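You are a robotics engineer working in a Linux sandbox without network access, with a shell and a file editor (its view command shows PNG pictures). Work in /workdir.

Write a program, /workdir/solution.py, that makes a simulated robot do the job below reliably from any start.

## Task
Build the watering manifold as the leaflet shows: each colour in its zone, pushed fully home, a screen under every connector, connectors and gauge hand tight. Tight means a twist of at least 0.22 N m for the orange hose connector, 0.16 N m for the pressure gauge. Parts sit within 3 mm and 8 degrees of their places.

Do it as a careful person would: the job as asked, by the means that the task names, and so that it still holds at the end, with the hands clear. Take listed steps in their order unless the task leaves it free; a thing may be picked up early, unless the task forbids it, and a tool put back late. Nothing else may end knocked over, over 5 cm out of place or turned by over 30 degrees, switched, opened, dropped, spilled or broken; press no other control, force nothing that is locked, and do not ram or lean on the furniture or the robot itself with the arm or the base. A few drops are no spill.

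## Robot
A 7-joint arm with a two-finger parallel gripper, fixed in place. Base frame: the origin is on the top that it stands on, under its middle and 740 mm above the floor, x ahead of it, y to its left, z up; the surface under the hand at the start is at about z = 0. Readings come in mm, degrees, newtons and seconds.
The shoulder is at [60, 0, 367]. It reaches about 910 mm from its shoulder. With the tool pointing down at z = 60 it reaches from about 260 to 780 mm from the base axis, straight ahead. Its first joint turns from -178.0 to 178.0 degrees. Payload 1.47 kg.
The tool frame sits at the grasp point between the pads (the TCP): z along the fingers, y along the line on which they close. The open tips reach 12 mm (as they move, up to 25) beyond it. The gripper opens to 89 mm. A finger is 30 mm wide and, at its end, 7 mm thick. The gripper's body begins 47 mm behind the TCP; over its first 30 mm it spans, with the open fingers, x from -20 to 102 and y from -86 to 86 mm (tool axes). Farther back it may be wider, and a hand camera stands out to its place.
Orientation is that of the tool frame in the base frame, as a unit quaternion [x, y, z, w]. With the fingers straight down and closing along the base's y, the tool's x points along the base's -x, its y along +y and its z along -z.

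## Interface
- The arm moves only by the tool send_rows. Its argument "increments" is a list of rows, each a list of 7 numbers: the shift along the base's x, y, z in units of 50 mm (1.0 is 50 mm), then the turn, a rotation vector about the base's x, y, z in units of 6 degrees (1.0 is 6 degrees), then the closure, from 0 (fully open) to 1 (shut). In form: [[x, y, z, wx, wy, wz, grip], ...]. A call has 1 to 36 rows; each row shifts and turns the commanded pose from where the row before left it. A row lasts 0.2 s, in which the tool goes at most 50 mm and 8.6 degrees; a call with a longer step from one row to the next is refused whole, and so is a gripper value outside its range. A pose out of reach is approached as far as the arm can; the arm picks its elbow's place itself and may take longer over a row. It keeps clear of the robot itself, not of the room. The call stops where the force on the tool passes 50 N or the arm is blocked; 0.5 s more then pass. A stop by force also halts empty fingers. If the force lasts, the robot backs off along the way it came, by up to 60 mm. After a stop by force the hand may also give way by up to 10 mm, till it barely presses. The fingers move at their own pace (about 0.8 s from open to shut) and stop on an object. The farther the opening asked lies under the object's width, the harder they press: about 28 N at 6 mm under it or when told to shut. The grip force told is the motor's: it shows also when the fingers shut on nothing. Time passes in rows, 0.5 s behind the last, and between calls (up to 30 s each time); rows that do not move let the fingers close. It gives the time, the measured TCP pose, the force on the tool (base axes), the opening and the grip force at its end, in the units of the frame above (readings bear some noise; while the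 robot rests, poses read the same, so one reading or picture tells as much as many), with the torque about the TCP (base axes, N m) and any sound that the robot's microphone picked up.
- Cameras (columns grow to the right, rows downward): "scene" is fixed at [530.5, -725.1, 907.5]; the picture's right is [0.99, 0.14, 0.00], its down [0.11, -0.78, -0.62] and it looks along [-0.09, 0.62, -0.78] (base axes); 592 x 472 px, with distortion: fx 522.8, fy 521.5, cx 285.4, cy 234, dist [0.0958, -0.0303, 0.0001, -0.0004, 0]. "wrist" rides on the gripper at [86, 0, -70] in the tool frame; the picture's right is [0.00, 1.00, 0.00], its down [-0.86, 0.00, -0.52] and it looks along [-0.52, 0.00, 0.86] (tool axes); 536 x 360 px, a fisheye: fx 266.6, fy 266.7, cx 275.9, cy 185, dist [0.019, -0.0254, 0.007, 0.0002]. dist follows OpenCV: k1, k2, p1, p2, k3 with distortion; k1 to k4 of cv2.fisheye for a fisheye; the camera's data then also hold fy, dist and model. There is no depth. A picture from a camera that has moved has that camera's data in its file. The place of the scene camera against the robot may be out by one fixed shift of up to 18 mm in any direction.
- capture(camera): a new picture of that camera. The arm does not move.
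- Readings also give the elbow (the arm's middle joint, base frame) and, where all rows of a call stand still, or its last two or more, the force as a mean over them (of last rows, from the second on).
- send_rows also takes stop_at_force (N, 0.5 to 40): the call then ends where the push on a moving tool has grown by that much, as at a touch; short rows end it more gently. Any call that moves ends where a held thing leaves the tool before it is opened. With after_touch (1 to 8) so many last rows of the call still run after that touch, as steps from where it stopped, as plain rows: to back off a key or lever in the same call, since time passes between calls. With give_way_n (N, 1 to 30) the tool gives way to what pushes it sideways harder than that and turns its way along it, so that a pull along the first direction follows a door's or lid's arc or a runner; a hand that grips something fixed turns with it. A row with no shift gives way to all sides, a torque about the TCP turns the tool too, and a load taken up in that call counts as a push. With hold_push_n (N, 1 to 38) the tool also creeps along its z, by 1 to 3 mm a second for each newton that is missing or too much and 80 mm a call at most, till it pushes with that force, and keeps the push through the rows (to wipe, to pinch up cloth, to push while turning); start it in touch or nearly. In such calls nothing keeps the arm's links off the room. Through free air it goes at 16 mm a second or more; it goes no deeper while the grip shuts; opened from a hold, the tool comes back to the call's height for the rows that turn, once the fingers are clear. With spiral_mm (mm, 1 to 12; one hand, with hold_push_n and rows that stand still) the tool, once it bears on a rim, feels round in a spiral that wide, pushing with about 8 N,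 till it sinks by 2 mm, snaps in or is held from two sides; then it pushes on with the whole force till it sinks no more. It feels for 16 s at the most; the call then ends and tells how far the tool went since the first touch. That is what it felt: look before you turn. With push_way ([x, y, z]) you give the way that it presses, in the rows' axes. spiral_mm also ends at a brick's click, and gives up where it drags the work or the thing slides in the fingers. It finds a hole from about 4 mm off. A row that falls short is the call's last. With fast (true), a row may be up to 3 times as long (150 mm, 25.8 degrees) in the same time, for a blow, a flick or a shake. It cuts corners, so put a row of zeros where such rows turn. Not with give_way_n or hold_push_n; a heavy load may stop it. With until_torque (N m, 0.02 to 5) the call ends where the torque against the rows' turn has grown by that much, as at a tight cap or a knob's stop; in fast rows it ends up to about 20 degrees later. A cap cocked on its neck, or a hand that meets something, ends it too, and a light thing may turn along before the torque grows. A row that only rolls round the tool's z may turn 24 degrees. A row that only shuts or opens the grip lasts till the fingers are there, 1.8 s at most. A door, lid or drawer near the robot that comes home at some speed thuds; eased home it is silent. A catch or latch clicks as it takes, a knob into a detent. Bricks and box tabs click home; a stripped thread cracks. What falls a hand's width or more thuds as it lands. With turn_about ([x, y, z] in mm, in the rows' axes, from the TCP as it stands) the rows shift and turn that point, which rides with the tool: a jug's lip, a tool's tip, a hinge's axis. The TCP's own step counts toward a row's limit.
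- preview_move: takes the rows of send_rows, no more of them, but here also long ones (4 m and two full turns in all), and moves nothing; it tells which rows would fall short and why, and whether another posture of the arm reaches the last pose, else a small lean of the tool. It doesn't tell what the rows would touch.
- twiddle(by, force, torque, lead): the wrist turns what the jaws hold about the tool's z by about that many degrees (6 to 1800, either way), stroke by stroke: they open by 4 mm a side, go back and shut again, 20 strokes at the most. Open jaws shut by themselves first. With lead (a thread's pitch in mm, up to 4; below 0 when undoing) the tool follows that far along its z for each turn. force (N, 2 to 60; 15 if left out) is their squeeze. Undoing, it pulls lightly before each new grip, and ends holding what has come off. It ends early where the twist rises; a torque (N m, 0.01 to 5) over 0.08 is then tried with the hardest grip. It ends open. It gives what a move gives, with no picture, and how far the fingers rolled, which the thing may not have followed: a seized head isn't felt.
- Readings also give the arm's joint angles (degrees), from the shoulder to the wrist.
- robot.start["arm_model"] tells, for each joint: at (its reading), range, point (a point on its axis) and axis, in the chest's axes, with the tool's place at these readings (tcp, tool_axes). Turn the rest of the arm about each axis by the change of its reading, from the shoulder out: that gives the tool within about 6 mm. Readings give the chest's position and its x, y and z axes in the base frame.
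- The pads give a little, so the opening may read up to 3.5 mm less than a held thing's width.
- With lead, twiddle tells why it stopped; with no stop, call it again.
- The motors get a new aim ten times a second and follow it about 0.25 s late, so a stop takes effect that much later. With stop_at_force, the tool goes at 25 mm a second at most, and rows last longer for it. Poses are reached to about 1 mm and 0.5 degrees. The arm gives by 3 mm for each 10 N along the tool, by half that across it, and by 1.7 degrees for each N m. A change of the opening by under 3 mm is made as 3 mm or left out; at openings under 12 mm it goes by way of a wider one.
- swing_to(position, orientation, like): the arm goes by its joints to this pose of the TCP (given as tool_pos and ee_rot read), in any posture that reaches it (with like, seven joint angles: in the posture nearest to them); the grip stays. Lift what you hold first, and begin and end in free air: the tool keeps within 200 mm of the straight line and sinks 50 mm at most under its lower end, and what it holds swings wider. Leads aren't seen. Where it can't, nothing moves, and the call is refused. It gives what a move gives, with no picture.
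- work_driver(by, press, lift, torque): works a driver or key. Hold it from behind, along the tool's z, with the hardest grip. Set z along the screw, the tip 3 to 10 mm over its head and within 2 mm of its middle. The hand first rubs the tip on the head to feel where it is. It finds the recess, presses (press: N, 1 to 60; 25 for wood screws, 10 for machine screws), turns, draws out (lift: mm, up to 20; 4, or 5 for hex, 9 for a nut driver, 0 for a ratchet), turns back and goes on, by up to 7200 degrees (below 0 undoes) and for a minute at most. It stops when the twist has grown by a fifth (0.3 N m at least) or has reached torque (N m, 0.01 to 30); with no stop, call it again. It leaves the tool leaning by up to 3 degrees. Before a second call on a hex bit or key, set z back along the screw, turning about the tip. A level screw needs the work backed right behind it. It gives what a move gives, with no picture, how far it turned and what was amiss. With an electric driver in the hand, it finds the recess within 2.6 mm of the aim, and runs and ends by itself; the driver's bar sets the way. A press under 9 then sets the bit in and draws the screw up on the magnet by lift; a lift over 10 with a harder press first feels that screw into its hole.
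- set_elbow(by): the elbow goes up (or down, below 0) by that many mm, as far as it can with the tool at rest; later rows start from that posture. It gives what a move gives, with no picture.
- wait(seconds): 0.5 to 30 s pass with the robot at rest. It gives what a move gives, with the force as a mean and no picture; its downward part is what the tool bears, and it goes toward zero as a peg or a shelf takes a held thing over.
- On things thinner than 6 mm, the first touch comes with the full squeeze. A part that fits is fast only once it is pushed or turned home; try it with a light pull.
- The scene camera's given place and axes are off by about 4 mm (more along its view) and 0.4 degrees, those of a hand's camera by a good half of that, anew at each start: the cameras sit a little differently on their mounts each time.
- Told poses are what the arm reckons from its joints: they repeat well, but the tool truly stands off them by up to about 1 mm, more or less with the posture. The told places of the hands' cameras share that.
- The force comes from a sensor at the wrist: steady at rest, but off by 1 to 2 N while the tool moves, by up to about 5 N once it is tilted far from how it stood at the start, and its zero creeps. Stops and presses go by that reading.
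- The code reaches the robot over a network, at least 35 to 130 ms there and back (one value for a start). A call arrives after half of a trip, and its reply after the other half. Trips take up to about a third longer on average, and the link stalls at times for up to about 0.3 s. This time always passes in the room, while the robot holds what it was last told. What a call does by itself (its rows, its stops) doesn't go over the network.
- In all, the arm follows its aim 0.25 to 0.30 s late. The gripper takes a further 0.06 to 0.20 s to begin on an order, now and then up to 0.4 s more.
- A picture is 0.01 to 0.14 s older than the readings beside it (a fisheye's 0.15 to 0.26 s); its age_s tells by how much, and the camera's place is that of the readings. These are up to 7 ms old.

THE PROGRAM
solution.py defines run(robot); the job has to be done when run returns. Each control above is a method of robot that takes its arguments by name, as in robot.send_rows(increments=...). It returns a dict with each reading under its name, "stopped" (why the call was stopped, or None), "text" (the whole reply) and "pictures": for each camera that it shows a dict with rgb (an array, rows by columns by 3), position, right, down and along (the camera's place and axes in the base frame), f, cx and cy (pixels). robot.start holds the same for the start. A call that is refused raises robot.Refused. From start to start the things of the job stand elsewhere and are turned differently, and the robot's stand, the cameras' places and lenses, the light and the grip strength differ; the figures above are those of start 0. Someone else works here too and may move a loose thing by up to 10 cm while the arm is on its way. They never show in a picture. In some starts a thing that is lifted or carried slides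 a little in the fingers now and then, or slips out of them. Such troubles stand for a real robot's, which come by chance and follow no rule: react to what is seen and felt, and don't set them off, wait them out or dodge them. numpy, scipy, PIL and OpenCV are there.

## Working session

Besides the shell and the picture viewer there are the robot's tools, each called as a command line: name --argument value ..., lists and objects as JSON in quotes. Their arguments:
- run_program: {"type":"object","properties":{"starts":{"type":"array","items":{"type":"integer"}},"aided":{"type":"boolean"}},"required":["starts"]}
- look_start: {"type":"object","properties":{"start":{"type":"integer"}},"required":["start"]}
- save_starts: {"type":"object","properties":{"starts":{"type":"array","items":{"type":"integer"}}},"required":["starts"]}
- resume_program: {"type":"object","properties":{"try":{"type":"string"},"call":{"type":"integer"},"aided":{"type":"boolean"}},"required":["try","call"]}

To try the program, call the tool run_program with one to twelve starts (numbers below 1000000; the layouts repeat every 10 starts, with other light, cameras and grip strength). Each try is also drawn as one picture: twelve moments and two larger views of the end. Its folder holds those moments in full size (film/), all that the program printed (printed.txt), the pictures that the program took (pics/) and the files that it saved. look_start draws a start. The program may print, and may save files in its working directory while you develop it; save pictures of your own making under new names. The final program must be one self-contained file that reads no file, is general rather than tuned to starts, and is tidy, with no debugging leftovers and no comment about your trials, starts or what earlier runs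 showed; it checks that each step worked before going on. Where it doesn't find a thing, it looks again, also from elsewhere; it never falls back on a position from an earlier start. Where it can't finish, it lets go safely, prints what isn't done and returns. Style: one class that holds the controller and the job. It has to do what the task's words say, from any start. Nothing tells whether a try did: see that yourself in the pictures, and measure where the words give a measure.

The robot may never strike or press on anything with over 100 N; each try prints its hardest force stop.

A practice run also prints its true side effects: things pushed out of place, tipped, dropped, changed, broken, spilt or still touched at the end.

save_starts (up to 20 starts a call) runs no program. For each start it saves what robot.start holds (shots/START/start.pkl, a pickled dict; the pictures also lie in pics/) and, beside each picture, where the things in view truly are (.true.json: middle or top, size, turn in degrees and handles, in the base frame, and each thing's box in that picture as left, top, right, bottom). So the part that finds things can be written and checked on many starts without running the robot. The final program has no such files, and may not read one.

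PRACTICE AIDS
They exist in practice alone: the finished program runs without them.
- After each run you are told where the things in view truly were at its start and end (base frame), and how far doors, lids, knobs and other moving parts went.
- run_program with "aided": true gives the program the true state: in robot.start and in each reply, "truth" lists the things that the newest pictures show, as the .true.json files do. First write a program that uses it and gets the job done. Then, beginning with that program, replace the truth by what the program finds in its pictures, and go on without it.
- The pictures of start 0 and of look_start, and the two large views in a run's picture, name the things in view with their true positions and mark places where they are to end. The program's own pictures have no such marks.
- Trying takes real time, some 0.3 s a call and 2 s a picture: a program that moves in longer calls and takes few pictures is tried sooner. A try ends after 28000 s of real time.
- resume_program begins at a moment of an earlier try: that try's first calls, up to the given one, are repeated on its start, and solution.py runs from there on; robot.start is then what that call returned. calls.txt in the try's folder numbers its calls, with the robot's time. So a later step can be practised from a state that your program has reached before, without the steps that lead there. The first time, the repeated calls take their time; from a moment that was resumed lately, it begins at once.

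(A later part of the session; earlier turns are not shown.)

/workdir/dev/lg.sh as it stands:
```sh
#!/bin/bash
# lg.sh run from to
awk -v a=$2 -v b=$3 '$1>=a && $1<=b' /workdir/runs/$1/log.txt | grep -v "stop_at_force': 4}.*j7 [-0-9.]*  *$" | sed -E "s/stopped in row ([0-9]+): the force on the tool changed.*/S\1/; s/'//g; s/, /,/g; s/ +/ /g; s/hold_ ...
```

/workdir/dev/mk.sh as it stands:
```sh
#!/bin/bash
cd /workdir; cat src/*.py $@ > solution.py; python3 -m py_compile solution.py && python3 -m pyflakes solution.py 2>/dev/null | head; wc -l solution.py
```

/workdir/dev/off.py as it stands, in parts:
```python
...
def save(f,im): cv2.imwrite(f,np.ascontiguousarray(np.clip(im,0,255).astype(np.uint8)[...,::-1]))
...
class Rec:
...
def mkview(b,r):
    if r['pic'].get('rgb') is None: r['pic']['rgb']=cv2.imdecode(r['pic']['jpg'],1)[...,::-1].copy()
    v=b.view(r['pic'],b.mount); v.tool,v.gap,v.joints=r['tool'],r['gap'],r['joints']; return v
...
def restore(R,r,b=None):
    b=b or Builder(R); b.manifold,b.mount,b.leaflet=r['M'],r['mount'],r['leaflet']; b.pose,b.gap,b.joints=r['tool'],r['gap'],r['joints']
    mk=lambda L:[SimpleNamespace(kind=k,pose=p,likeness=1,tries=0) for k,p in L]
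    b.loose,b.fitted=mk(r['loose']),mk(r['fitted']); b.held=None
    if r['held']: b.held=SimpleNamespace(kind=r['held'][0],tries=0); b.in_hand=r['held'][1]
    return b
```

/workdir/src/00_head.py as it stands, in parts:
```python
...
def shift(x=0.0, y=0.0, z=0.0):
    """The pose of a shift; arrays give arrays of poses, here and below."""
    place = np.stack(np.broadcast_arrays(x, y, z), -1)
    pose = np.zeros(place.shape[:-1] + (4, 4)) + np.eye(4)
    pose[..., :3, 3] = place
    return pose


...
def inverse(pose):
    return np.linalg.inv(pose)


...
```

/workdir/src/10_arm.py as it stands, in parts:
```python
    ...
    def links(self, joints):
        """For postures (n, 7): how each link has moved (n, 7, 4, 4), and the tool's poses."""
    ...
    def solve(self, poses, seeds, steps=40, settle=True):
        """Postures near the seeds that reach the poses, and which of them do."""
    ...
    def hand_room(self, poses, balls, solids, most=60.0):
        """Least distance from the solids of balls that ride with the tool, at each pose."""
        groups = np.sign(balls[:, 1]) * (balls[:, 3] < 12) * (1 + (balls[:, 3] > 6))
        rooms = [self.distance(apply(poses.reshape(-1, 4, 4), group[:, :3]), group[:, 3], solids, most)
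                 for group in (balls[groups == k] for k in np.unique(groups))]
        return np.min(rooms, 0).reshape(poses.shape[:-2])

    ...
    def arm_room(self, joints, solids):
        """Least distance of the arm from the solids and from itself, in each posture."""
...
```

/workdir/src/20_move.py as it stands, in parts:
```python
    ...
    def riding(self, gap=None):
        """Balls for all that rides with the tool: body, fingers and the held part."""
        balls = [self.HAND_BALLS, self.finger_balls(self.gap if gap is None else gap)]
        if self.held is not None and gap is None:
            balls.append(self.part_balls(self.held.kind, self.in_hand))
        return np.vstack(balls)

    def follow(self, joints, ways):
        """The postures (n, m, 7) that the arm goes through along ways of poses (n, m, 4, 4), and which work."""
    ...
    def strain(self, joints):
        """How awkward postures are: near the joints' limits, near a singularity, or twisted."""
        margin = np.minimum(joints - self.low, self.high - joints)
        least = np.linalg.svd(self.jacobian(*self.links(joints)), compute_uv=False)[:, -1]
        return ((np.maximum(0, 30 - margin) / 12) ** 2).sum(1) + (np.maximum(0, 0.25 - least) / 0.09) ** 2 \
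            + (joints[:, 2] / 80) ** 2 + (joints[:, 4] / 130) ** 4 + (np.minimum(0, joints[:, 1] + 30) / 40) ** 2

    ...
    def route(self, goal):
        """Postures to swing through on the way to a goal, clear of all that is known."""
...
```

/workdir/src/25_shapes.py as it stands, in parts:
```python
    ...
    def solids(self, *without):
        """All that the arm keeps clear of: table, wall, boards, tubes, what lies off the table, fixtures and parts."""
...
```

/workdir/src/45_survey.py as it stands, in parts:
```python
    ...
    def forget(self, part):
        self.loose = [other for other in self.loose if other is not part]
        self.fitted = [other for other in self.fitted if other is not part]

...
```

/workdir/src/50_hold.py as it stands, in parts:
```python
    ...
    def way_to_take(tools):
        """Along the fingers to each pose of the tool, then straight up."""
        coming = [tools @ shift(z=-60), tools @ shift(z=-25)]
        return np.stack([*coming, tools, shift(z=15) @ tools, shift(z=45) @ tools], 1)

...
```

run_program --starts '[200,266,301,312,323,334,345,357,368,379]'

```text
start 200: the program ran to its end; ended at 2140 s after 1267 calls; force stops 0; side effects: none; picture: runs/062_start200/film.png
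truly, at the start (base frame, mm): filter screen middle [271.0, -112.0, 9.0], turned -98.0 degrees; filter screen middle [426.0, 260.0, 9.0], turned -134.0 degrees; filter screen middle [524.0, -161.0, 8.0], turned -78.0 degrees; white riser middle [481.0, 110.0, 13.0], turned 27.0 degrees; red shut-off valve middle [469.0, -308.0, 16.0], turned 68.0 degrees; orange hose connector middle [349.0, 134.0, 20.0], turned 77.0 degrees; grey riser middle [439.0, -69.0, 13.0], turned 34.0 degrees; blue shut-off valve middle [698.0, -292.0, 16.0], turned 153.0 degrees; orange hose connector middle [491.0, 249.0, 20.0], turned 44.0 degrees; purple riser middle [648.0, -52.0, 13.0], turned 22.0 degrees; green shut-off valve middle [725.0, -144.0, 19.0], turned -105.0 degrees; orange hose connector middle [874.0, -121.0, 20.0], turned 150.0 degrees; pressure gauge middle [617.0, -225.0, 22.0], turned -131.0 degrees; plywood screen holder middle [465.0, -158.0, 13.0], turned -45.0 degrees; yellow stem plug middle [205.0, 71.0, 7.0], turned 135.0 degrees
truly, at the end (base frame, mm): white riser middle [465.0, 12.0, 84.0], turned -39.0 degrees; red shut-off valve middle [460.0, 7.0, 129.0], turned -45.0 degrees; orange hose connector middle [465.0, 12.0, 172.0], turned 33.0 degrees; grey riser middle [521.0, -45.0, 91.0], turned -83.0 degrees; blue shut-off valve middle [517.0, -49.0, 143.0], turned -45.0 degrees; orange hose connector middle [522.0, -44.0, 186.0], turned -69.0 degrees; purple riser middle [578.0, -101.0, 98.0], turned 161.0 degrees; green shut-off valve middle [573.0, -106.0, 157.0], turned -45.0 degrees; orange hose connector middle [578.0, -101.0, 200.0], turned -23.0 degrees; pressure gauge middle [634.0, -158.0, 83.0], turned -107.0 degrees; plywood screen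 holder middle [465.0, -158.0, 13.0], turned -45.0 degrees; manifold leaflet middle [711.0, 89.0, 133.0], turned -45.0 degrees
225 Setback: the white riser has not gone home
420 Setback: the purple riser has not gone home
615 Setback: the fingers shut to 44 mm on the green valve, not to 39 mm
632 Setback: the green valve has been moved
767 Setback: the arm does not take the planned posture
1267 The manifold is built.
calls 1267 clock 2139.9 cpu 248

start 266: the program ran to its end; ended at 1930 s after 1076 calls; force stops 1, the hardest at 50 N; side effects: none; picture: runs/062_start266/film.png
truly, at the start (base frame, mm): filter screen middle [774.0, 96.0, 7.0], turned -157.0 degrees; filter screen middle [515.0, 378.0, 7.0], turned 61.0 degrees; filter screen middle [246.0, 334.0, 7.0], turned -55.0 degrees; white riser middle [409.0, 333.0, 11.0], turned -133.0 degrees; red shut-off valve middle [173.0, -63.0, 15.0], turned -176.0 degrees; orange hose connector middle [685.0, 149.0, 18.0], turned 75.0 degrees; grey riser middle [705.0, 225.0, 11.0], turned 91.0 degrees; blue shut-off valve middle [240.0, 156.0, 14.0], turned 16.0 degrees; orange hose connector middle [718.0, 16.0, 18.0], turned 7.0 degrees; purple riser middle [633.0, 335.0, 11.0], turned 54.0 degrees; green shut-off valve middle [252.0, 49.0, 14.0], turned -8.0 degrees; orange hose connector middle [320.0, 358.0, 18.0], turned 117.0 degrees; pressure gauge middle [403.0, 39.0, 20.0], turned 114.0 degrees; plywood screen holder middle [460.0, 233.0, 11.0], turned 180.0 degrees; manifold leaflet middle [460.0, -112.0, 131.0], turned 179.0 degrees
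truly, at the end (base frame, mm): white riser middle [580.0, 113.0, 82.0], turned 95.0 degrees; red shut-off valve middle [581.0, 120.0, 127.0], turned 179.0 degrees; orange hose connector middle [581.0, 113.0, 170.0], turned -112.0 degrees; grey riser middle [500.0, 113.0, 89.0], turned 87.0 degrees; blue shut-off valve middle [500.0, 120.0, 141.0], turned -179.0 degrees; orange hose connector middle [500.0, 113.0, 184.0], turned -73.0 degrees; purple riser middle [420.0, 113.0, 96.0], turned 78.0 degrees; green shut-off valve middle [420.0, 120.0, 155.0], turned -180.0 degrees; orange hose connector middle [420.0, 113.0, 198.0], turned -24.0 degrees; pressure gauge middle [340.0, 113.0, 81.0], turned 148.0 degrees; plywood screen holder middle [460.0, 233.0, 11.0], turned 180.0 degrees; manifold leaflet middle [460.0, -112.0, 131.0], turned 179.0 degrees
316 Setback: no clear way for the arm
316 Setback: no clear way for the arm
316 Setback: no clear way for the arm
316 Setback: no clear way for the arm
316 Setback: no clear way for the arm
316 Setback: no clear way for the arm
316 Setback: no clear way for the arm
316 Setback: no clear way for the arm
1076 The manifold is built.
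calls 1076 clock 1929.6 cpu 475

start 301: the program ran to its end; ended at 2337 s after 1337 calls; force stops 0; side effects: none; picture: runs/062_start301/film.png
truly, at the start (base frame, mm): filter screen middle [387.0, 176.0, 9.0], turned -10.0 degrees; filter screen middle [298.0, 70.0, 9.0], turned 89.0 degrees; filter screen middle [448.0, 141.0, 9.0], turned 110.0 degrees; white riser middle [556.0, 33.0, 13.0], turned 35.0 degrees; red shut-off valve middle [648.0, -52.0, 16.0], turned 133.0 degrees; orange hose connector middle [296.0, -174.0, 20.0], turned -7.0 degrees; grey riser middle [395.0, 86.0, 13.0], turned 110.0 degrees; blue shut-off valve middle [726.0, -116.0, 16.0], turned -19.0 degrees; orange hose connector middle [226.0, -105.0, 20.0], turned -82.0 degrees; purple riser middle [340.0, -14.0, 13.0], turned 14.0 degrees; green shut-off valve middle [707.0, -273.0, 16.0], turned -47.0 degrees; orange hose connector middle [388.0, -226.0, 20.0], turned 88.0 degrees; pressure gauge middle [489.0, -349.0, 22.0], turned 63.0 degrees; yellow stem plug middle [356.0, 222.0, 7.0], turned 135.0 degrees; white stem plug middle [353.0, 282.0, 7.0], turned 135.0 degrees; blue stem plug middle [349.0, 342.0, 7.0], turned 135.0 degrees
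truly, at the end (base frame, mm): white riser middle [465.0, 12.0, 84.0], turned -83.0 degrees; red shut-off valve middle [460.0, 7.0, 129.0], turned -46.0 degrees; orange hose connector middle [522.0, -44.0, 186.0], turned 45.0 degrees; grey riser middle [521.0, -45.0, 91.0], turned -116.0 degrees; blue shut-off valve middle [517.0, -49.0, 143.0], turned -46.0 degrees; orange hose connector middle [578.0, -101.0, 200.0], turned -67.0 degrees; purple riser middle [578.0, -101.0, 98.0], turned -97.0 degrees; green shut-off valve middle [573.0, -106.0, 157.0], turned -45.0 degrees; orange hose connector middle [464.0, 12.0, 172.0], turned -97.0 degrees; pressure gauge middle [634.0, -158.0, 83.0], turned 147.0 degrees; plywood screen holder middle [465.0, -158.0, 13.0], turned -45.0 degrees; manifold leaflet middle [711.0, 89.0, 133.0], turned -45.0 degrees
153 Setback: the white riser has been moved
235 Setback: the white riser has not gone home
378 Setback: the grey riser has not gone home
877 Setback: the connector has taken a twist of only 0.25 N m
1151 Setback: the thread of the connector has not caught
1260 Setback: the connector has taken a twist of only 0.26 N m
1337 The manifold is built.
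calls 1337 clock 2336.5 cpu 222

start 312: the program ran to its end; ended at 2148 s after 1206 calls; force stops 0; side effects: none; picture: runs/062_start312/film.png
truly, at the start (base frame, mm): filter screen middle [570.0, 243.0, 7.0], turned 10.0 degrees; filter screen middle [363.0, 126.0, 7.0], turned -149.0 degrees; filter screen middle [407.0, -24.0, 7.0], turned -169.0 degrees; white riser middle [711.0, 258.0, 11.0], turned -162.0 degrees; red shut-off valve middle [218.0, 172.0, 14.0], turned 81.0 degrees; orange hose connector middle [460.0, -5.0, 18.0], turned -70.0 degrees; grey riser middle [587.0, 323.0, 11.0], turned -55.0 degrees; blue shut-off valve middle [346.0, -20.0, 14.0], turned 1.0 degrees; orange hose connector middle [675.0, 72.0, 18.0], turned 149.0 degrees; purple riser middle [618.0, -6.0, 11.0], turned 94.0 degrees; green shut-off valve middle [294.0, 366.0, 14.0], turned 180.0 degrees; orange hose connector middle [459.0, 296.0, 18.0], turned 144.0 degrees; pressure gauge middle [317.0, 270.0, 20.0], turned 60.0 degrees; manifold leaflet middle [460.0, -166.0, 131.0], turned -180.0 degrees; plywood screen holder middle [460.0, 183.0, 11.0], turned 180.0 degrees
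truly, at the end (base frame, mm): white riser middle [580.0, 63.0, 82.0], turned 117.0 degrees; red shut-off valve middle [580.0, 70.0, 127.0], turned 179.0 degrees; orange hose connector middle [420.0, 63.0, 198.0], turned 81.0 degrees; grey riser middle [500.0, 63.0, 89.0], turned 91.0 degrees; blue shut-off valve middle [500.0, 70.0, 141.0], turned 177.0 degrees; orange hose connector middle [581.0, 63.0, 170.0], turned -12.0 degrees; purple riser middle [420.0, 63.0, 96.0], turned 71.0 degrees; green shut-off valve middle [420.0, 70.0, 155.0], turned -180.0 degrees; orange hose connector middle [500.0, 63.0, 184.0], turned -176.0 degrees; pressure gauge middle [340.0, 63.0, 81.0], turned 161.0 degrees; plywood screen holder middle [460.0, 183.0, 11.0], turned 180.0 degrees; manifold leaflet middle [460.0, -166.0, 131.0], turned -180.0 degrees
269 Setback: the grey riser has not gone home
406 Setback: the purple riser has not gone home
1206 The manifold is built.
calls 1206 clock 2147.7 cpu 210

start 323: the program ran to its end; ended at 2491 s after 1375 calls; force stops 1, the hardest at 50 N; side effects: none; picture: runs/062_start323/film.png
truly, at the start (base frame, mm): filter screen middle [720.0, -163.0, 9.0], turned 123.0 degrees; filter screen middle [461.0, -271.0, 9.0], turned -120.0 degrees; filter screen middle [560.0, -176.0, 9.0], turned -140.0 degrees; white riser middle [269.0, -139.0, 13.0], turned -108.0 degrees; red shut-off valve middle [817.0, -177.0, 16.0], turned -123.0 degrees; orange hose connector middle [299.0, 62.0, 20.0], turned 124.0 degrees; grey riser middle [538.0, 37.0, 13.0], turned 34.0 degrees; blue shut-off valve middle [380.0, -205.0, 16.0], turned -104.0 degrees; orange hose connector middle [220.0, -8.0,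 20.0], turned 178.0 degrees; purple riser middle [417.0, 149.0, 13.0], turned -104.0 degrees; green shut-off valve middle [566.0, -369.0, 16.0], turned 96.0 degrees; orange hose connector middle [737.0, -245.0, 20.0], turned 126.0 degrees; pressure gauge middle [677.0, -103.0, 22.0], turned 43.0 degrees; white stem plug middle [353.0, 282.0, 7.0], turned 135.0 degrees; blue stem plug middle [349.0, 342.0, 7.0], turned 135.0 degrees; yellow stem plug middle [356.0, 222.0, 7.0], turned 135.0 degrees
truly, at the end (base frame, mm): white riser middle [465.0, 12.0, 84.0], turned -67.0 degrees; red shut-off valve middle [460.0, 7.0, 129.0], turned -45.0 degrees; orange hose connector middle [465.0, 12.0, 172.0], turned 2.0 degrees; grey riser middle [521.0, -45.0, 91.0], turned -79.0 degrees; blue shut-off valve middle [517.0, -49.0, 143.0], turned -45.0 degrees; orange hose connector middle [522.0, -44.0, 186.0], turned 54.0 degrees; purple riser middle [578.0, -101.0, 98.0], turned -112.0 degrees; green shut-off valve middle [573.0, -106.0, 157.0], turned -45.0 degrees; orange hose connector middle [578.0, -101.0, 200.0], turned -108.0 degrees; pressure gauge middle [634.0, -158.0, 83.0], turned -171.0 degrees; plywood screen holder middle [465.0, -158.0, 13.0], turned -45.0 degrees; manifold leaflet middle [690.0, 100.0, 133.0], turned -46.0 degrees
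213 Setback: the white riser has not gone home
295 Setback: the fingers met something on their way to the grey riser
382 Setback: the grey riser has not gone home
536 Setback: the purple riser has not gone home
1375 The manifold is built.
calls 1375 clock 2490.3 cpu 238

start 334: the program ran to its end; ended at 2209 s after 1269 calls; force stops 1, the hardest at 50 N; side effects: none; picture: runs/062_start334/film.png
truly, at the start (base frame, mm): filter screen middle [40.0, -429.0, 9.0], turned 151.0 degrees; filter screen middle [322.0, -190.0, 9.0], turned -19.0 degrees; filter screen middle [320.0, -256.0, 9.0], turned -162.0 degrees; white riser middle [100.0, -345.0, 13.0], turned 85.0 degrees; red shut-off valve middle [38.0, -700.0, 16.0], turned 171.0 degrees; orange hose connector middle [374.0, -455.0, 20.0], turned 136.0 degrees; grey riser middle [374.0, -335.0, 13.0], turned -35.0 degrees; blue shut-off valve middle [45.0, -513.0, 16.0], turned 52.0 degrees; orange hose connector middle [80.0, -280.0, 20.0], turned 82.0 degrees; purple riser middle [149.0, -219.0, 13.0], turned 158.0 degrees; green shut-off valve middle [197.0, -705.0, 16.0], turned 6.0 degrees; orange hose connector middle [86.0, -607.0, 20.0], turned 38.0 degrees; pressure gauge middle [271.0, -712.0, 22.0], turned -93.0 degrees; plywood screen holder middle [167.0, -490.0, 13.0], turned -90.0 degrees; yellow stem plug middle [145.0, -145.0, 7.0], turned 90.0 degrees; yellow tube middle [252.0, -145.0, 5.0]
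truly, at the end (base frame, mm): white riser middle [287.0, -370.0, 84.0], turned -132.0 degrees; red shut-off valve middle [281.0, -370.0, 129.0], turned -91.0 degrees; orange hose connector middle [288.0, -530.0, 200.0], turned -117.0 degrees; grey riser middle [287.0, -450.0, 91.0], turned -166.0 degrees; blue shut-off valve middle [281.0, -450.0, 143.0], turned -91.0 degrees; orange hose connector middle [287.0, -450.0, 186.0], turned -4.0 degrees; purple riser middle [287.0, -530.0, 98.0], turned -169.0 degrees; green shut-off valve middle [281.0, -530.0, 157.0], turned -90.0 degrees; orange hose connector middle [287.0, -370.0, 172.0], turned 12.0 degrees; pressure gauge middle [287.0, -610.0, 83.0], turned 90.0 degrees; plywood screen holder middle [167.0, -490.0, 13.0], turned -90.0 degrees; manifold leaflet middle [516.0, -490.0, 133.0], turned -90.0 degrees
295 Setback: the grey riser has not gone home
448 Setback: the purple riser has not gone home
807 Setback: the fingers met something on their way to the connector
1269 The manifold is built.
calls 1269 clock 2208.6 cpu 222

start 345: the program ran to its end; ended at 1899 s after 1094 calls; force stops 0; side effects: none; picture: runs/062_start345/film.png
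truly, at the start (base frame, mm): filter screen middle [420.0, 328.0, 7.0], turned 71.0 degrees; filter screen middle [794.0, -49.0, 7.0], turned 132.0 degrees; filter screen middle [785.0, 204.0, 7.0], turned 14.0 degrees; white riser middle [755.0, 52.0, 11.0], turned -154.0 degrees; red shut-off valve middle [506.0, -10.0, 17.0], turned 115.0 degrees; orange hose connector middle [718.0, 164.0, 18.0], turned -27.0 degrees; grey riser middle [644.0, 361.0, 11.0], turned 28.0 degrees; blue shut-off valve middle [413.0, -24.0, 14.0], turned 168.0 degrees; orange hose connector middle [687.0, 277.0, 18.0], turned 130.0 degrees; purple riser middle [523.0, 284.0, 11.0], turned -124.0 degrees; green shut-off valve middle [251.0, -21.0, 14.0], turned -60.0 degrees; orange hose connector middle [336.0, 139.0, 18.0], turned -102.0 degrees; pressure gauge middle [339.0, 332.0, 20.0], turned 106.0 degrees; manifold leaflet middle [529.0, -169.0, 131.0], turned 180.0 degrees; plywood screen holder middle [510.0, 183.0, 11.0], turned 180.0 degrees
truly, at the end (base frame, mm): white riser middle [630.0, 63.0, 82.0], turned 103.0 degrees; red shut-off valve middle [630.0, 70.0, 127.0], turned -179.0 degrees; orange hose connector middle [550.0, 63.0, 184.0], turned -74.0 degrees; grey riser middle [550.0, 63.0, 89.0], turned 87.0 degrees; blue shut-off valve middle [550.0, 70.0, 141.0], turned -180.0 degrees; orange hose connector middle [470.0, 63.0, 198.0], turned -136.0 degrees; purple riser middle [470.0, 63.0, 96.0], turned 68.0 degrees; green shut-off valve middle [470.0, 70.0, 155.0], turned 177.0 degrees; orange hose connector middle [631.0, 63.0, 170.0], turned -1.0 degrees; pressure gauge middle [390.0, 63.0, 81.0], turned -162.0 degrees; plywood screen holder middle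 [510.0, 183.0, 11.0], turned 180.0 degrees; manifold leaflet middle [529.0, -169.0, 131.0], turned 180.0 degrees
330 Setback: the purple riser has not gone home
1094 The manifold is built.
calls 1094 clock 1899.3 cpu 187

start 357: the program ran to its end; ended at 2089 s after 1129 calls; force stops 0; side effects: none; picture: runs/062_start357/film.png
truly, at the start (base frame, mm): filter screen middle [572.0, 171.0, 7.0], turned 152.0 degrees; filter screen middle [379.0, 220.0, 15.0], turned 58.0 degrees; filter screen middle [675.0, 303.0, 7.0], turned -123.0 degrees; white riser middle [630.0, 409.0, 11.0], turned 156.0 degrees; red shut-off valve middle [442.0, 37.0, 17.0], turned 88.0 degrees; orange hose connector middle [674.0, 51.0, 18.0], turned -53.0 degrees; grey riser middle [614.0, 225.0, 11.0], turned 100.0 degrees; blue shut-off valve middle [209.0, 183.0, 14.0], turned -108.0 degrees; orange hose connector middle [520.0, 309.0, 18.0], turned -6.0 degrees; purple riser middle [373.0, 349.0, 11.0], turned 43.0 degrees; green shut-off valve middle [294.0, 18.0, 14.0], turned -131.0 degrees; orange hose connector middle [203.0, 103.0, 18.0], turned -90.0 degrees; pressure gauge middle [309.0, 196.0, 20.0], turned -62.0 degrees; manifold leaflet middle [410.0, -116.0, 131.0], turned -180.0 degrees; plywood screen holder middle [410.0, 233.0, 11.0], turned 180.0 degrees; yellow stem plug middle [755.0, 41.0, 5.0], turned 0.0 degrees
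truly, at the end (base frame, mm): white riser middle [530.0, 113.0, 82.0], turned 97.0 degrees; red shut-off valve middle [530.0, 120.0, 127.0], turned 179.0 degrees; orange hose connector middle [531.0, 113.0, 170.0], turned 175.0 degrees; grey riser middle [450.0, 113.0, 89.0], turned 97.0 degrees; blue shut-off valve middle [450.0, 120.0, 141.0], turned 179.0 degrees; orange hose connector middle [450.0, 114.0, 184.0], turned 78.0 degrees; purple riser middle [370.0, 113.0, 96.0], turned 87.0 degrees; green shut-off valve middle [370.0, 120.0, 155.0], turned 180.0 degrees; orange hose connector middle [370.0, 113.0, 198.0], turned -166.0 degrees; pressure gauge middle [290.0, 113.0, 81.0], turned 143.0 degrees; plywood screen holder middle [410.0, 233.0, 11.0], turned -180.0 degrees; manifold leaflet middle [410.0, -116.0, 131.0], turned -180.0 degrees
213 Setback: the white riser has not gone home
1129 The manifold is built.
calls 1129 clock 2088.7 cpu 214

start 368: the program ran to its end; ended at 2028 s after 1142 calls; force stops 0; side effects: none; picture: runs/062_start368/film.png
truly, at the start (base frame, mm): filter screen middle [347.0, -229.0, 9.0], turned -79.0 degrees; filter screen middle [119.0, -170.0, 9.0], turned 38.0 degrees; filter screen middle [431.0, 146.0, 9.0], turned 177.0 degrees; white riser middle [545.0, 34.0, 13.0], turned 171.0 degrees; red shut-off valve middle [195.0, -302.0, 16.0], turned -149.0 degrees; orange hose connector middle [361.0, 142.0, 20.0], turned 144.0 degrees; grey riser middle [437.0, -143.0, 13.0], turned 113.0 degrees; blue shut-off valve middle [214.0, 12.0, 16.0], turned -39.0 degrees; orange hose connector middle [691.0, -65.0, 20.0], turned 76.0 degrees; purple riser middle [491.0, 106.0, 13.0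], turned -69.0 degrees; green shut-off valve middle [252.0, -405.0, 16.0], turned -135.0 degrees; orange hose connector middle [278.0, 60.0, 20.0], turned 160.0 degrees; pressure gauge middle [403.0, 38.0, 22.0], turned 53.0 degrees; manifold leaflet middle [513.0, -287.0, 133.0], turned -135.0 degrees; plywood screen holder middle [267.0, -40.0, 13.0], turned -135.0 degrees
truly, at the end (base frame, mm): white riser middle [436.0, -40.0, 84.0], turned -149.0 degrees; red shut-off valve middle [431.0, -35.0, 129.0], turned -136.0 degrees; orange hose connector middle [436.0, -40.0, 172.0], turned -17.0 degrees; grey riser middle [380.0, -97.0, 91.0], turned -123.0 degrees; blue shut-off valve middle [375.0, -92.0, 143.0], turned -136.0 degrees; orange hose connector middle [325.0, -155.0, 200.0], turned 97.0 degrees; purple riser middle [323.0, -154.0, 98.0], turned -112.0 degrees; green shut-off valve middle [319.0, -149.0, 158.0], turned -135.0 degrees; orange hose connector middle [380.0, -97.0, 186.0], turned 102.0 degrees; pressure gauge middle [267.0, -210.0, 83.0], turned 145.0 degrees; plywood screen holder middle [267.0, -40.0, 13.0], turned -135.0 degrees; manifold leaflet middle [513.0, -287.0, 133.0], turned -135.0 degrees
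151 Setback: the white riser has been moved
332 Setback: the purple riser has not gone home
697 Setback: the connector slipped out of the fingers
1142 The manifold is built.
calls 1142 clock 2027.7 cpu 226

start 379: the program ran to its end; ended at 2327 s after 1297 calls; force stops 0; side effects: none; picture: runs/062_start379/film.png
truly, at the start (base frame, mm): filter screen middle [262.0, 226.0, 7.0], turned -34.0 degrees; filter screen middle [359.0, 255.0, 7.0], turned 115.0 degrees; filter screen middle [503.0, -23.0, 7.0], turned -158.0 degrees; white riser middle [524.0, 309.0, 11.0], turned 7.0 degrees; red shut-off valve middle [189.0, -28.0, 14.0], turned -51.0 degrees; orange hose connector middle [740.0, 140.0, 18.0], turned -96.0 degrees; grey riser middle [785.0, -104.0, 11.0], turned 70.0 degrees; blue shut-off valve middle [423.0, -16.0, 18.0], turned -132.0 degrees; orange hose connector middle [719.0, 65.0, 18.0], turned 134.0 degrees; purple riser middle [587.0, 130.0, 11.0], turned 90.0 degrees; green shut-off valve middle [367.0, 367.0, 14.0], turned -17.0 degrees; orange hose connector middle [457.0, 258.0, 18.0], turned -98.0 degrees; pressure gauge middle [657.0, 224.0, 20.0], turned 68.0 degrees; plywood screen holder middle [460.0, 183.0, 11.0], turned 180.0 degrees
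truly, at the end (base frame, mm): white riser middle [580.0, 63.0, 82.0], turned 78.0 degrees; red shut-off valve middle [580.0, 70.0, 127.0], turned -179.0 degrees; orange hose connector middle [500.0, 63.0, 184.0], turned 60.0 degrees; grey riser middle [500.0, 63.0, 89.0], turned 56.0 degrees; blue shut-off valve middle [500.0, 70.0, 141.0], turned 180.0 degrees; orange hose connector middle [580.0, 64.0, 170.0], turned -158.0 degrees; purple riser middle [420.0, 63.0, 96.0], turned 52.0 degrees; green shut-off valve middle [420.0, 70.0, 155.0], turned 180.0 degrees; orange hose connector middle [420.0, 63.0, 198.0], turned 78.0 degrees; pressure gauge middle [340.0, 63.0, 81.0], turned -167.0 degrees; plywood screen holder middle [460.0, 183.0, 11.0], turned 180.0 degrees; manifold leaflet middle [460.0, -166.0, 131.0], turned -180.0 degrees
219 Setback: the white riser has not gone home
367 Setback: the grey riser has not gone home
440 Setback: the purple riser has been moved
486 Setback: the purple riser has slid in the fingers
934 Setback: the connector has taken a twist of only 0.24 N m
1297 The manifold is built.
calls 1297 clock 2326.9 cpu 262
```

```bash
cd /workdir; dev/mk.sh; grep -H -E "DEVIATES|LEANT" runs/062_*/log.txt | cut -c1-250; grep -H -E "thud|crack" runs/062_*/log.txt | cut -c1-250; dev/lg.sh 062_start200 755 775 200; echo; dev/lg.sh 062_start266 300 345 200; echo; dev/lg.sh 062_start368 680 730 220
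```

```text
1644 solution.py
runs/062_start200/log.txt: 765 1273.0        DEVIATES [ -42.5   -0.8    2.4  156.6   13.2   39.1 -140.3] [-20.6, -1.0, -19.6, 156.9, 12.6, 38.7, -139.9]
runs/062_start200/log.txt: 766 1274.5        DEVIATES [ -42.5   -0.8    2.4  156.6   13.2   39.1 -140.3] [-20.5, -1.0, -19.6, 156.9, 12.5, 38.7, -139.9]
runs/062_start200/log.txt: 767 1275.7        DEVIATES [ -42.5   -0.8    2.4  156.6   13.2   39.1 -140.3] [-20.5, -1.0, -19.6, 156.9, 12.5, 38.7, -139.9]
runs/062_start200/log.txt: 768 1276.9        DEVIATES [  -0.9   -1.   -39.3  156.7   12.1   39.  -139.4] [-20.5, -1.0, -19.6, 156.9, 12.5, 38.7, -139.9]
runs/062_start334/log.txt: 853 1479.7      DEVIATES [ -58.2   -0.1   -0.3  132.3   -0.    47.9 -103.4] [-38.7, -0.1, -19.7, 132.3, -0.3, 47.8, -103.2]
runs/062_start379/log.txt:1050 1887.8      DEVIATES [-13.6   0.7  21.8 129.2  -0.3  50.2 -96.6] [9.4, 0.6, -1.2, 129.2, 0.0, 50.1, -96.7]
 755 1255.2 {sf: 3} [521.7,-50.2,203.5] F [0.6,-0.3,0.2] T [0.07,0.1,0.04] gap 11.7 j7 -119.6 S17
 755 1259.5 let_go 
 757 1262.2 press screen 0
 760 1265.8 feel 
 762 1267.8 {sf: 3} [522.5,-44.4,204.0] F [0.4,-0.2,0.2] T [0.08,0.06,0.02] gap 0.0 j7 -110.5 S11
 762 1270.5 -> 0.7
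 763 1271.5 -> 0.7
 763 1271.5 fit screen 2
 763 1271.5 bring screen 2
 763 1271.5 examine screen
 765 1273.0 DEVIATES [ -42.5 -0.8 2.4 156.6 13.2 39.1 -140.3] [-20.6,-1.0,-19.6,156.9,12.6,38.7,-139.9]
 766 1274.5 DEVIATES [ -42.5 -0.8 2.4 156.6 13.2 39.1 -140.3] [-20.5,-1.0,-19.6,156.9,12.5,38.7,-139.9]
 767 1275.7 DEVIATES [ -42.5 -0.8 2.4 156.6 13.2 39.1 -140.3] [-20.5,-1.0,-19.6,156.9,12.5,38.7,-139.9]
 767 1276.9 !! Setback: the arm does not take the planned posture
 767 1276.9 fit screen 2
 767 1276.9 bring screen 2
 767 1276.9 examine screen
 768 1276.9 DEVIATES [ -0.9 -1. -39.3 156.7 12.1 39. -139.4] [-20.5,-1.0,-19.6,156.9,12.5,38.7,-139.9]
 773 1283.3 -> screen M[-168.8 -225.1 9.1] tilt 0
 773 1283.3 plan_grasp screen 
 773 1283.3 -> lean 14 b14 s12 w24+15 room 9.6 q [-115. 37. 79. 154. -54. 51. -146.]
 773 1283.3 grasp screen 

 303 551.7 -> red valve M[287.2 176.7 15.9] tilt 89
 303 551.7 plan_grasp red valve 
 303 551.7 -> None
 303 551.7 plan_grasp red valve 
 303 551.7 -> None
 303 551.7 plan_pinch red valve
 303 551.7 grasp red valve 
 316 600.9 -> gap 25.1
 316 600.9 set_down
 316 600.9 carry 
 316 600.9 !! Setback: no clear way for the arm
 316 600.9 set_down
 316 600.9 carry 
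 316 600.9 !! Setback: no clear way for the arm
 316 600.9 set_down
 316 600.9 carry 
 316 600.9 !! Setback: no clear way for the arm
 316 600.9 set_down
 316 600.9 carry 
 316 600.9 !! Setback: no clear way for the arm
 316 600.9 set_down
 316 600.9 carry 
 316 600.9 !! Setback: no clear way for the arm
 316 600.9 set_down
 316 600.9 carry 
 316 600.9 !! Setback: no clear way for the arm
 316 600.9 set_down
 316 600.9 carry 
 316 600.9 !! Setback: no clear way for the arm
 316 600.9 set_down
 316 600.9 carry 
 316 600.9 !! Setback: no clear way for the arm
 316 600.9 set_down
 316 600.9 carry 
 324 642.0 {sf: 3} [448.3,419.3,63.2] F [-0.6,-0.3,-0.2] T [0.02,-0.09,0.01] gap 24.8 j7 12.4 
 325 644.1 {sf: 2} [448.0,419.6,49.9] F [-0.1,-0.3,0.4] T [0.08,-0.01,-0.01] gap 24.8 j7 12.1 S16
 325 647.9 let_go 
 327 650.8 fit red valve 0
 327 650.8 bring red valve 0
 327 650.8 examine red valve
 334 658.2 -> red valve M[ 49.6 -306.4 15.9] tilt 90
 334 658.2 plan_grasp red valve 
 334 658.2 -> lean 17 b75 s34 w38+16 room 6.5 q [ 35. 41. 7. 100. 15. 48. 20.]
 334 658.2 grasp red valve 

 686 1221.5 -> connector M[-282.7 197.2 20.1] tilt 0
 686 1221.5 plan_grasp connector 
 686 1221.5 -> lean 0 b0 s3 w34+16 room 5.6 q [-10. 50. 5. 84. -6. 46. -82.]
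 686 1221.5 grasp connector 
 697 1236.8 {} [691.7,-65.8,73.7] F [0.4,0.5,-0.2] T [-0.1,0.08,-0.03] gap 0.0 j7 -81.9 stopped in row 5: the held thing left the tool; the commanded pose is 
 697 1238.5 !! Setback: the connector slipped out of the fingers
 697 1238.5 fit connector 0
 697 1238.5 bring connector 0
 697 1238.5 examine connector
 703 1246.1 -> connector M[-195.2 -182.4 20.1] tilt 0
 703 1246.1 plan_grasp connector 
 703 1246.1 -> lean 0 b0 s3 w34+16 room 5.6 q [ 23. 9. 2. 157. -1. 14. -40.]
 703 1246.1 grasp connector 
 715 1265.5 -> gap 34.4
 715 1265.5 carry 240
 717 1270.4 has_slid
 719 1271.4 -> False connector M[-120.8 -0.3 219.6] tilt 0
 723 1275.8 {sf: 3} [435.9,-41.1,186.8] F [0.7,0.4,0.4] T [-0.11,0.11,-0.01] gap 34.4 j7 -101.0 S12
 724 1278.7 {hp: 9,spiral_mm: 4} [435.9,-42.6,186.1] F [0.8,7.6,8.0] T [0.12,0.12,-0.03] gap 34.4 j7 -101.5 
 725 1297.2 : [0. 0. 2. 0. 0. 0.] [435.5,-43.0,186.2] F [2. 6.4 3.6] Tz -0.03
 726 1298.4 : [0. 0. 0.9 0. 0. 0. ] [435.5,-43.0,186.2] F [1.7 6.9 2.1] Tz -0.05
 727 1299.6 : [0. 0. 0.5 0. 0. 0. ] [435.5,-43.1,186.2] F [1.8 6.9 2.3] Tz -0.04
 728 1300.8 : [0. 0. 0.6 0. 0. 0. ] [435.5,-43.1,186.2] F [ 2.6 7. -0.1] Tz -0.04
 729 1300.8 {hp: 5,ut: 0.15} [434.9,-42.6,184.4] F [-1.4,7.0,6.0] T [0.32,0.24,0.03] gap 34.4 j7 157.7 
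 729 1308.4 holds_fast 0.0
 730 1309.7 : [0. 0. 1.5 0. 0. 0. ] [434.9,-42.5,184.4] F [0.9 7.1 1.1] Tz 0.02
```

View /workdir/runs/062_start368/film.png

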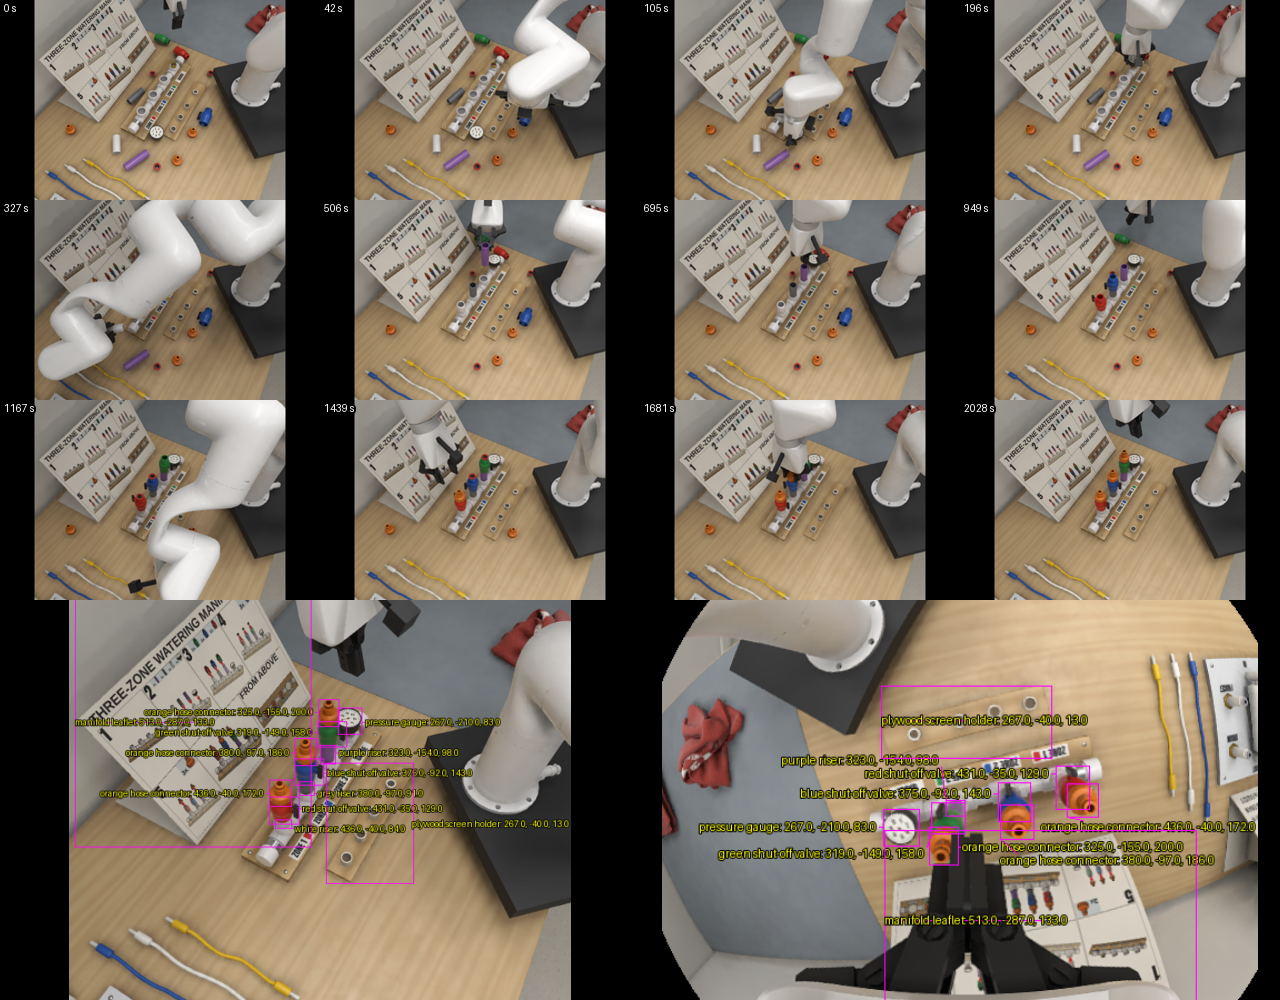

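```bash
cd /workdir/dev && export OMP_NUM_THREADS=1 OPENBLAS_NUM_THREADS=1 && cat > t61.py <<'E'
from sim import *
R=Rec('/workdir/runs/062_start266/rec.pkl'); r=[r for r in R.rec if 303<r['call']<=316][0]; b=restore(R,r)
for p in b.fitted: p.port=0
print(r['call'],b.joints,b.pose[:3].round(2),b.gap)
p=[p for p in b.loose if p.kind=='red valve'][0]; b.forget(p)
way=b.way_to_take((b.pose@shift(z=60))[None])
tr=b.follow(b.joints[None],way)[0][0]; b.held=p; b.in_hand=inverse(way[0,2])@p.pose; b.gap=25; b.width=26
S=b.solids(); balls=b.riding()
for q,T in zip(tr,way[0]):
    print(q.round(),'arm',b.arm_room(q[None],S),'self',b.arm_room(q[None],S[:1]),'hand',b.hand_room(T[None],balls,S), np.argmin([b.hand_room(T[None],balls,[s]) for s in S])-len(S), np.argmin([b.arm_room(q[None],[s]) for s in S])-len(S))
pickle.dump((tr,way),open('/tmp/w.pkl','wb'))
for rep in range(6):
    b.joints=tr[-1]; b.trail=[tr[0]]; b.random=np.random.default_rng(rep); t0=time.time()
    try: print([q.round().astype(int).tolist() for q in b.route(np.array([35,30,7,100,15,48,20.]))],time.time()-t0)
    except Setback as e: print(e,time.time()-t0)
save('/workdir/v/a.png',cv2.resize(mkview(b,r).rgb,None,fx=1.5,fy=1.5))
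E
python3 t61.py; sed -n 300,326p ../runs/062_start266/calls.txt | tr '\n' ';'
```

```text
311 [-33.5  23.5  35.8 149.6 154.2 -33.3 113.3] [[ -0.06   0.94  -0.33 203.3 ]
 [  1.     0.06  -0.02 -24.4 ]
 [  0.    -0.33  -0.94  95.6 ]] 34.0
[-34.  24.  36. 150. 154. -33. 113.] arm [45.61] self [60.] hand [17.63] -8 -95
[-27.  29.  30. 151. 147. -27. 121.] arm [48.13] self [60.] hand [11.07] -8 -95
[-21.  33.  25. 152. 143. -22. 127.] arm [47.12] self [60.] hand [-2.28] -90 -8
[-25.  30.  28. 152. 145. -25. 124.] arm [51.27] self [60.] hand [9.57] -4 -95
[-33.  24.  35. 153. 151. -30. 117.] arm [46.23] self [60.] hand [18.21] -4 -95
no clear way for the arm 17.17200207710266
no clear way for the arm 20.064621448516846
no clear way for the arm 18.735844135284424
no clear way for the arm 19.68831777572632
[[-56, 16, 58, 152, 159, -41, 109], [-14, 3, 39, 148, 167, -46, 119], [-3, 21, 28, 120, 73, 17, 55], [35, 30, 7, 100, 15, 48, 20]] 17.49073314666748
no clear way for the arm 20.16351842880249
300 549.2 s swing_to;301 550.6 s swing_to;302 551.7 s wait;303 551.8 s capture;304 581.2 s send_rows;305 584.6 s swing_to;306 586.1 s swing_to;307 588.2 s swing_to;308 590.4 s swing_to;309 591.6 s swing_to;310 592.7 s wait;311 592.8 s capture;312 595.0 s send_rows;313 597.2 s send_rows;314 598.2 s send_rows;315 599.6 s send_rows;316 600.9 s send_rows;317 632.1 s swing_to;318 633.8 s swing_to;319 636.3 s swing_to;320 638.7 s swing_to;321 640.5 s swing_to;322 642.0 s swing_to;323 644.1 s send_rows;324 647.9 s send_rows;325 649.6 s send_rows;326 650.8 s send_rows;
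```

```bash
cd /workdir/dev && export OMP_NUM_THREADS=1 OPENBLAS_NUM_THREADS=1 && cat > t62.py <<'E'
exec(open('t61.py').read().split('for q,T in zip')[0])
q=tr[-1]; T=way[0,-1]
for up in range(0,400,30):
    q,ok=b.solve((shift(z=up)@T)[None],q[None],steps=15); q=q[0]
    print(up,ok,q.round(),'arm',b.arm_room(q[None],S),'self',b.arm_room(q[None],S[:1]),'hand',b.hand_room((shift(z=up)@T)[None],balls,S),b.strain(q[None]))
g=np.array([35,30,7,100,15,48,20.]); q=tr[-1]
for s in np.linspace(0,1,15):
    p=q+s*(g-q); T=b.links(p[None])[1]; print(p.round(),T[0,:3,3].round(),T[0,:3,2].round(1),b.arm_room(p[None],S),b.arm_room(p[None],S[:1]),b.hand_room(T,balls,S))
E
python3 t62.py
```

```text
311 [-33.5  23.5  35.8 149.6 154.2 -33.3 113.3] [[ -0.06   0.94  -0.33 203.3 ]
 [  1.     0.06  -0.02 -24.4 ]
 [  0.    -0.33  -0.94  95.6 ]] 34.0
0 [ True] [-37.  25.  41. 154. 146. -31. 123.] arm [36.16] self [60.] hand [18.21] [1.95]
30 [ True] [-51.  22.  55. 155. 150. -36. 119.] arm [28.04] self [55.75] hand [10.61] [2.75]
60 [ True] [-68.  19.  71. 155. 154. -42. 115.] arm [24.38] self [36.95] hand [12.15] [4.92]
90 [ True] [-87.  20.  91. 155. 156. -49. 114.] arm [14.5] self [18.03] hand [29.05] [7.65]
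120 [ True] [-101.   23.  107.  154.  156.  -56.  115.] arm [1.31] self [1.58] hand [30.27] [9.34]
150 [False] [-110.   26.  118.  153.  158.  -60.  114.] arm [-5.29] self [-5.29] hand [37.41] [11.15]
180 [False] [-119.   26.  127.  150.  162.  -60.  111.] arm [0.55] self [5.42] hand [38.1] [12.27]
210 [False] [-126.   28.  135.  147.  164.  -60.  109.] arm [3.89] self [24.53] hand [44.06] [13.4]
240 [False] [-130.   29.  140.  142.  166.  -60.  108.] arm [5.86] self [41.3] hand [60.] [14.38]
270 [False] [-127.   32.  141.  136.  167.  -60.  111.] arm [-2.79] self [60.] hand [60.] [14.82]
300 [False] [-123.   34.  142.  127.  168.  -60.  114.] arm [-12.83] self [60.] hand [60.] [15.23]
330 [False] [-116.   36.  142.  116.  170.  -60.  119.] arm [-21.] self [60.] hand [60.] [15.68]
360 [False] [-107.   37.  142.   98.  171.  -60.  125.] arm [-25.3] self [60.] hand [60.] [16.11]
390 [False] [-94.  35. 142.  62. 170. -60. 131.] arm [-38.81] self [60.] hand [60.] [16.52]
[-33.  24.  35. 153. 151. -30. 117.] [184. -26.  84.] [-0.3 -0.  -0.9] [46.23] [60.] [18.21]
[-28.  24.  33. 150. 141. -24. 110.] [251. -30.  67.] [-0.2 -0.  -1. ] [56.38] [60.] [-13.49]
[-23.  25.  31. 146. 131. -18. 103.] [319. -21.  58.] [ 0. -0. -1.] [60.] [60.] [-19.61]
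[-18.  25.  29. 142. 122. -13.  96.] [385.   2.  59.] [ 0.1  0.  -1. ] [60.] [60.] [-10.27]
[-13.  26.  27. 138. 112.  -7.  89.] [444.  36.  66.] [ 0.3  0.1 -1. ] [60.] [60.] [15.63]
[ -8.  26.  25. 134. 102.  -2.  82.] [493.  81.  80.] [ 0.3  0.2 -0.9] [60.] [60.] [-8.75]
[ -4.  27.  23. 130.  93.   4.  76.] [529. 132.  97.] [ 0.3  0.3 -0.9] [60.] [60.] [-0.36]
[  1.  27.  21. 127.  83.   9.  69.] [551. 186. 116.] [ 0.3  0.4 -0.8] [60.] [60.] [-6.27]
[  6.  27.  19. 123.  73.  15.  62.] [560. 240. 135.] [ 0.3  0.5 -0.8] [60.] [60.] [-4.15]
[ 11.  28.  17. 119.  64.  20.  55.] [558. 290. 151.] [ 0.2  0.6 -0.8] [60.] [60.] [46.54]
[ 16.  28.  15. 115.  54.  26.  48.] [546. 334. 165.] [ 0.1  0.6 -0.8] [60.] [60.] [60.]
[ 21.  29.  13. 111.  44.  31.  41.] [529. 370. 176.] [-0.   0.5 -0.8] [60.] [60.] [60.]
[ 25.  29.  11. 108.  34.  37.  34.] [509. 396. 184.] [-0.1  0.5 -0.9] [60.] [60.] [60.]
[ 30.  30.   9. 104.  25.  42.  27.] [491. 413. 191.] [-0.1  0.4 -0.9] [60.] [60.] [60.]
[ 35.  30.   7. 100.  15.  48.  20.] [477. 423. 197.] [-0.1  0.2 -1. ] [60.] [60.] [60.]
```

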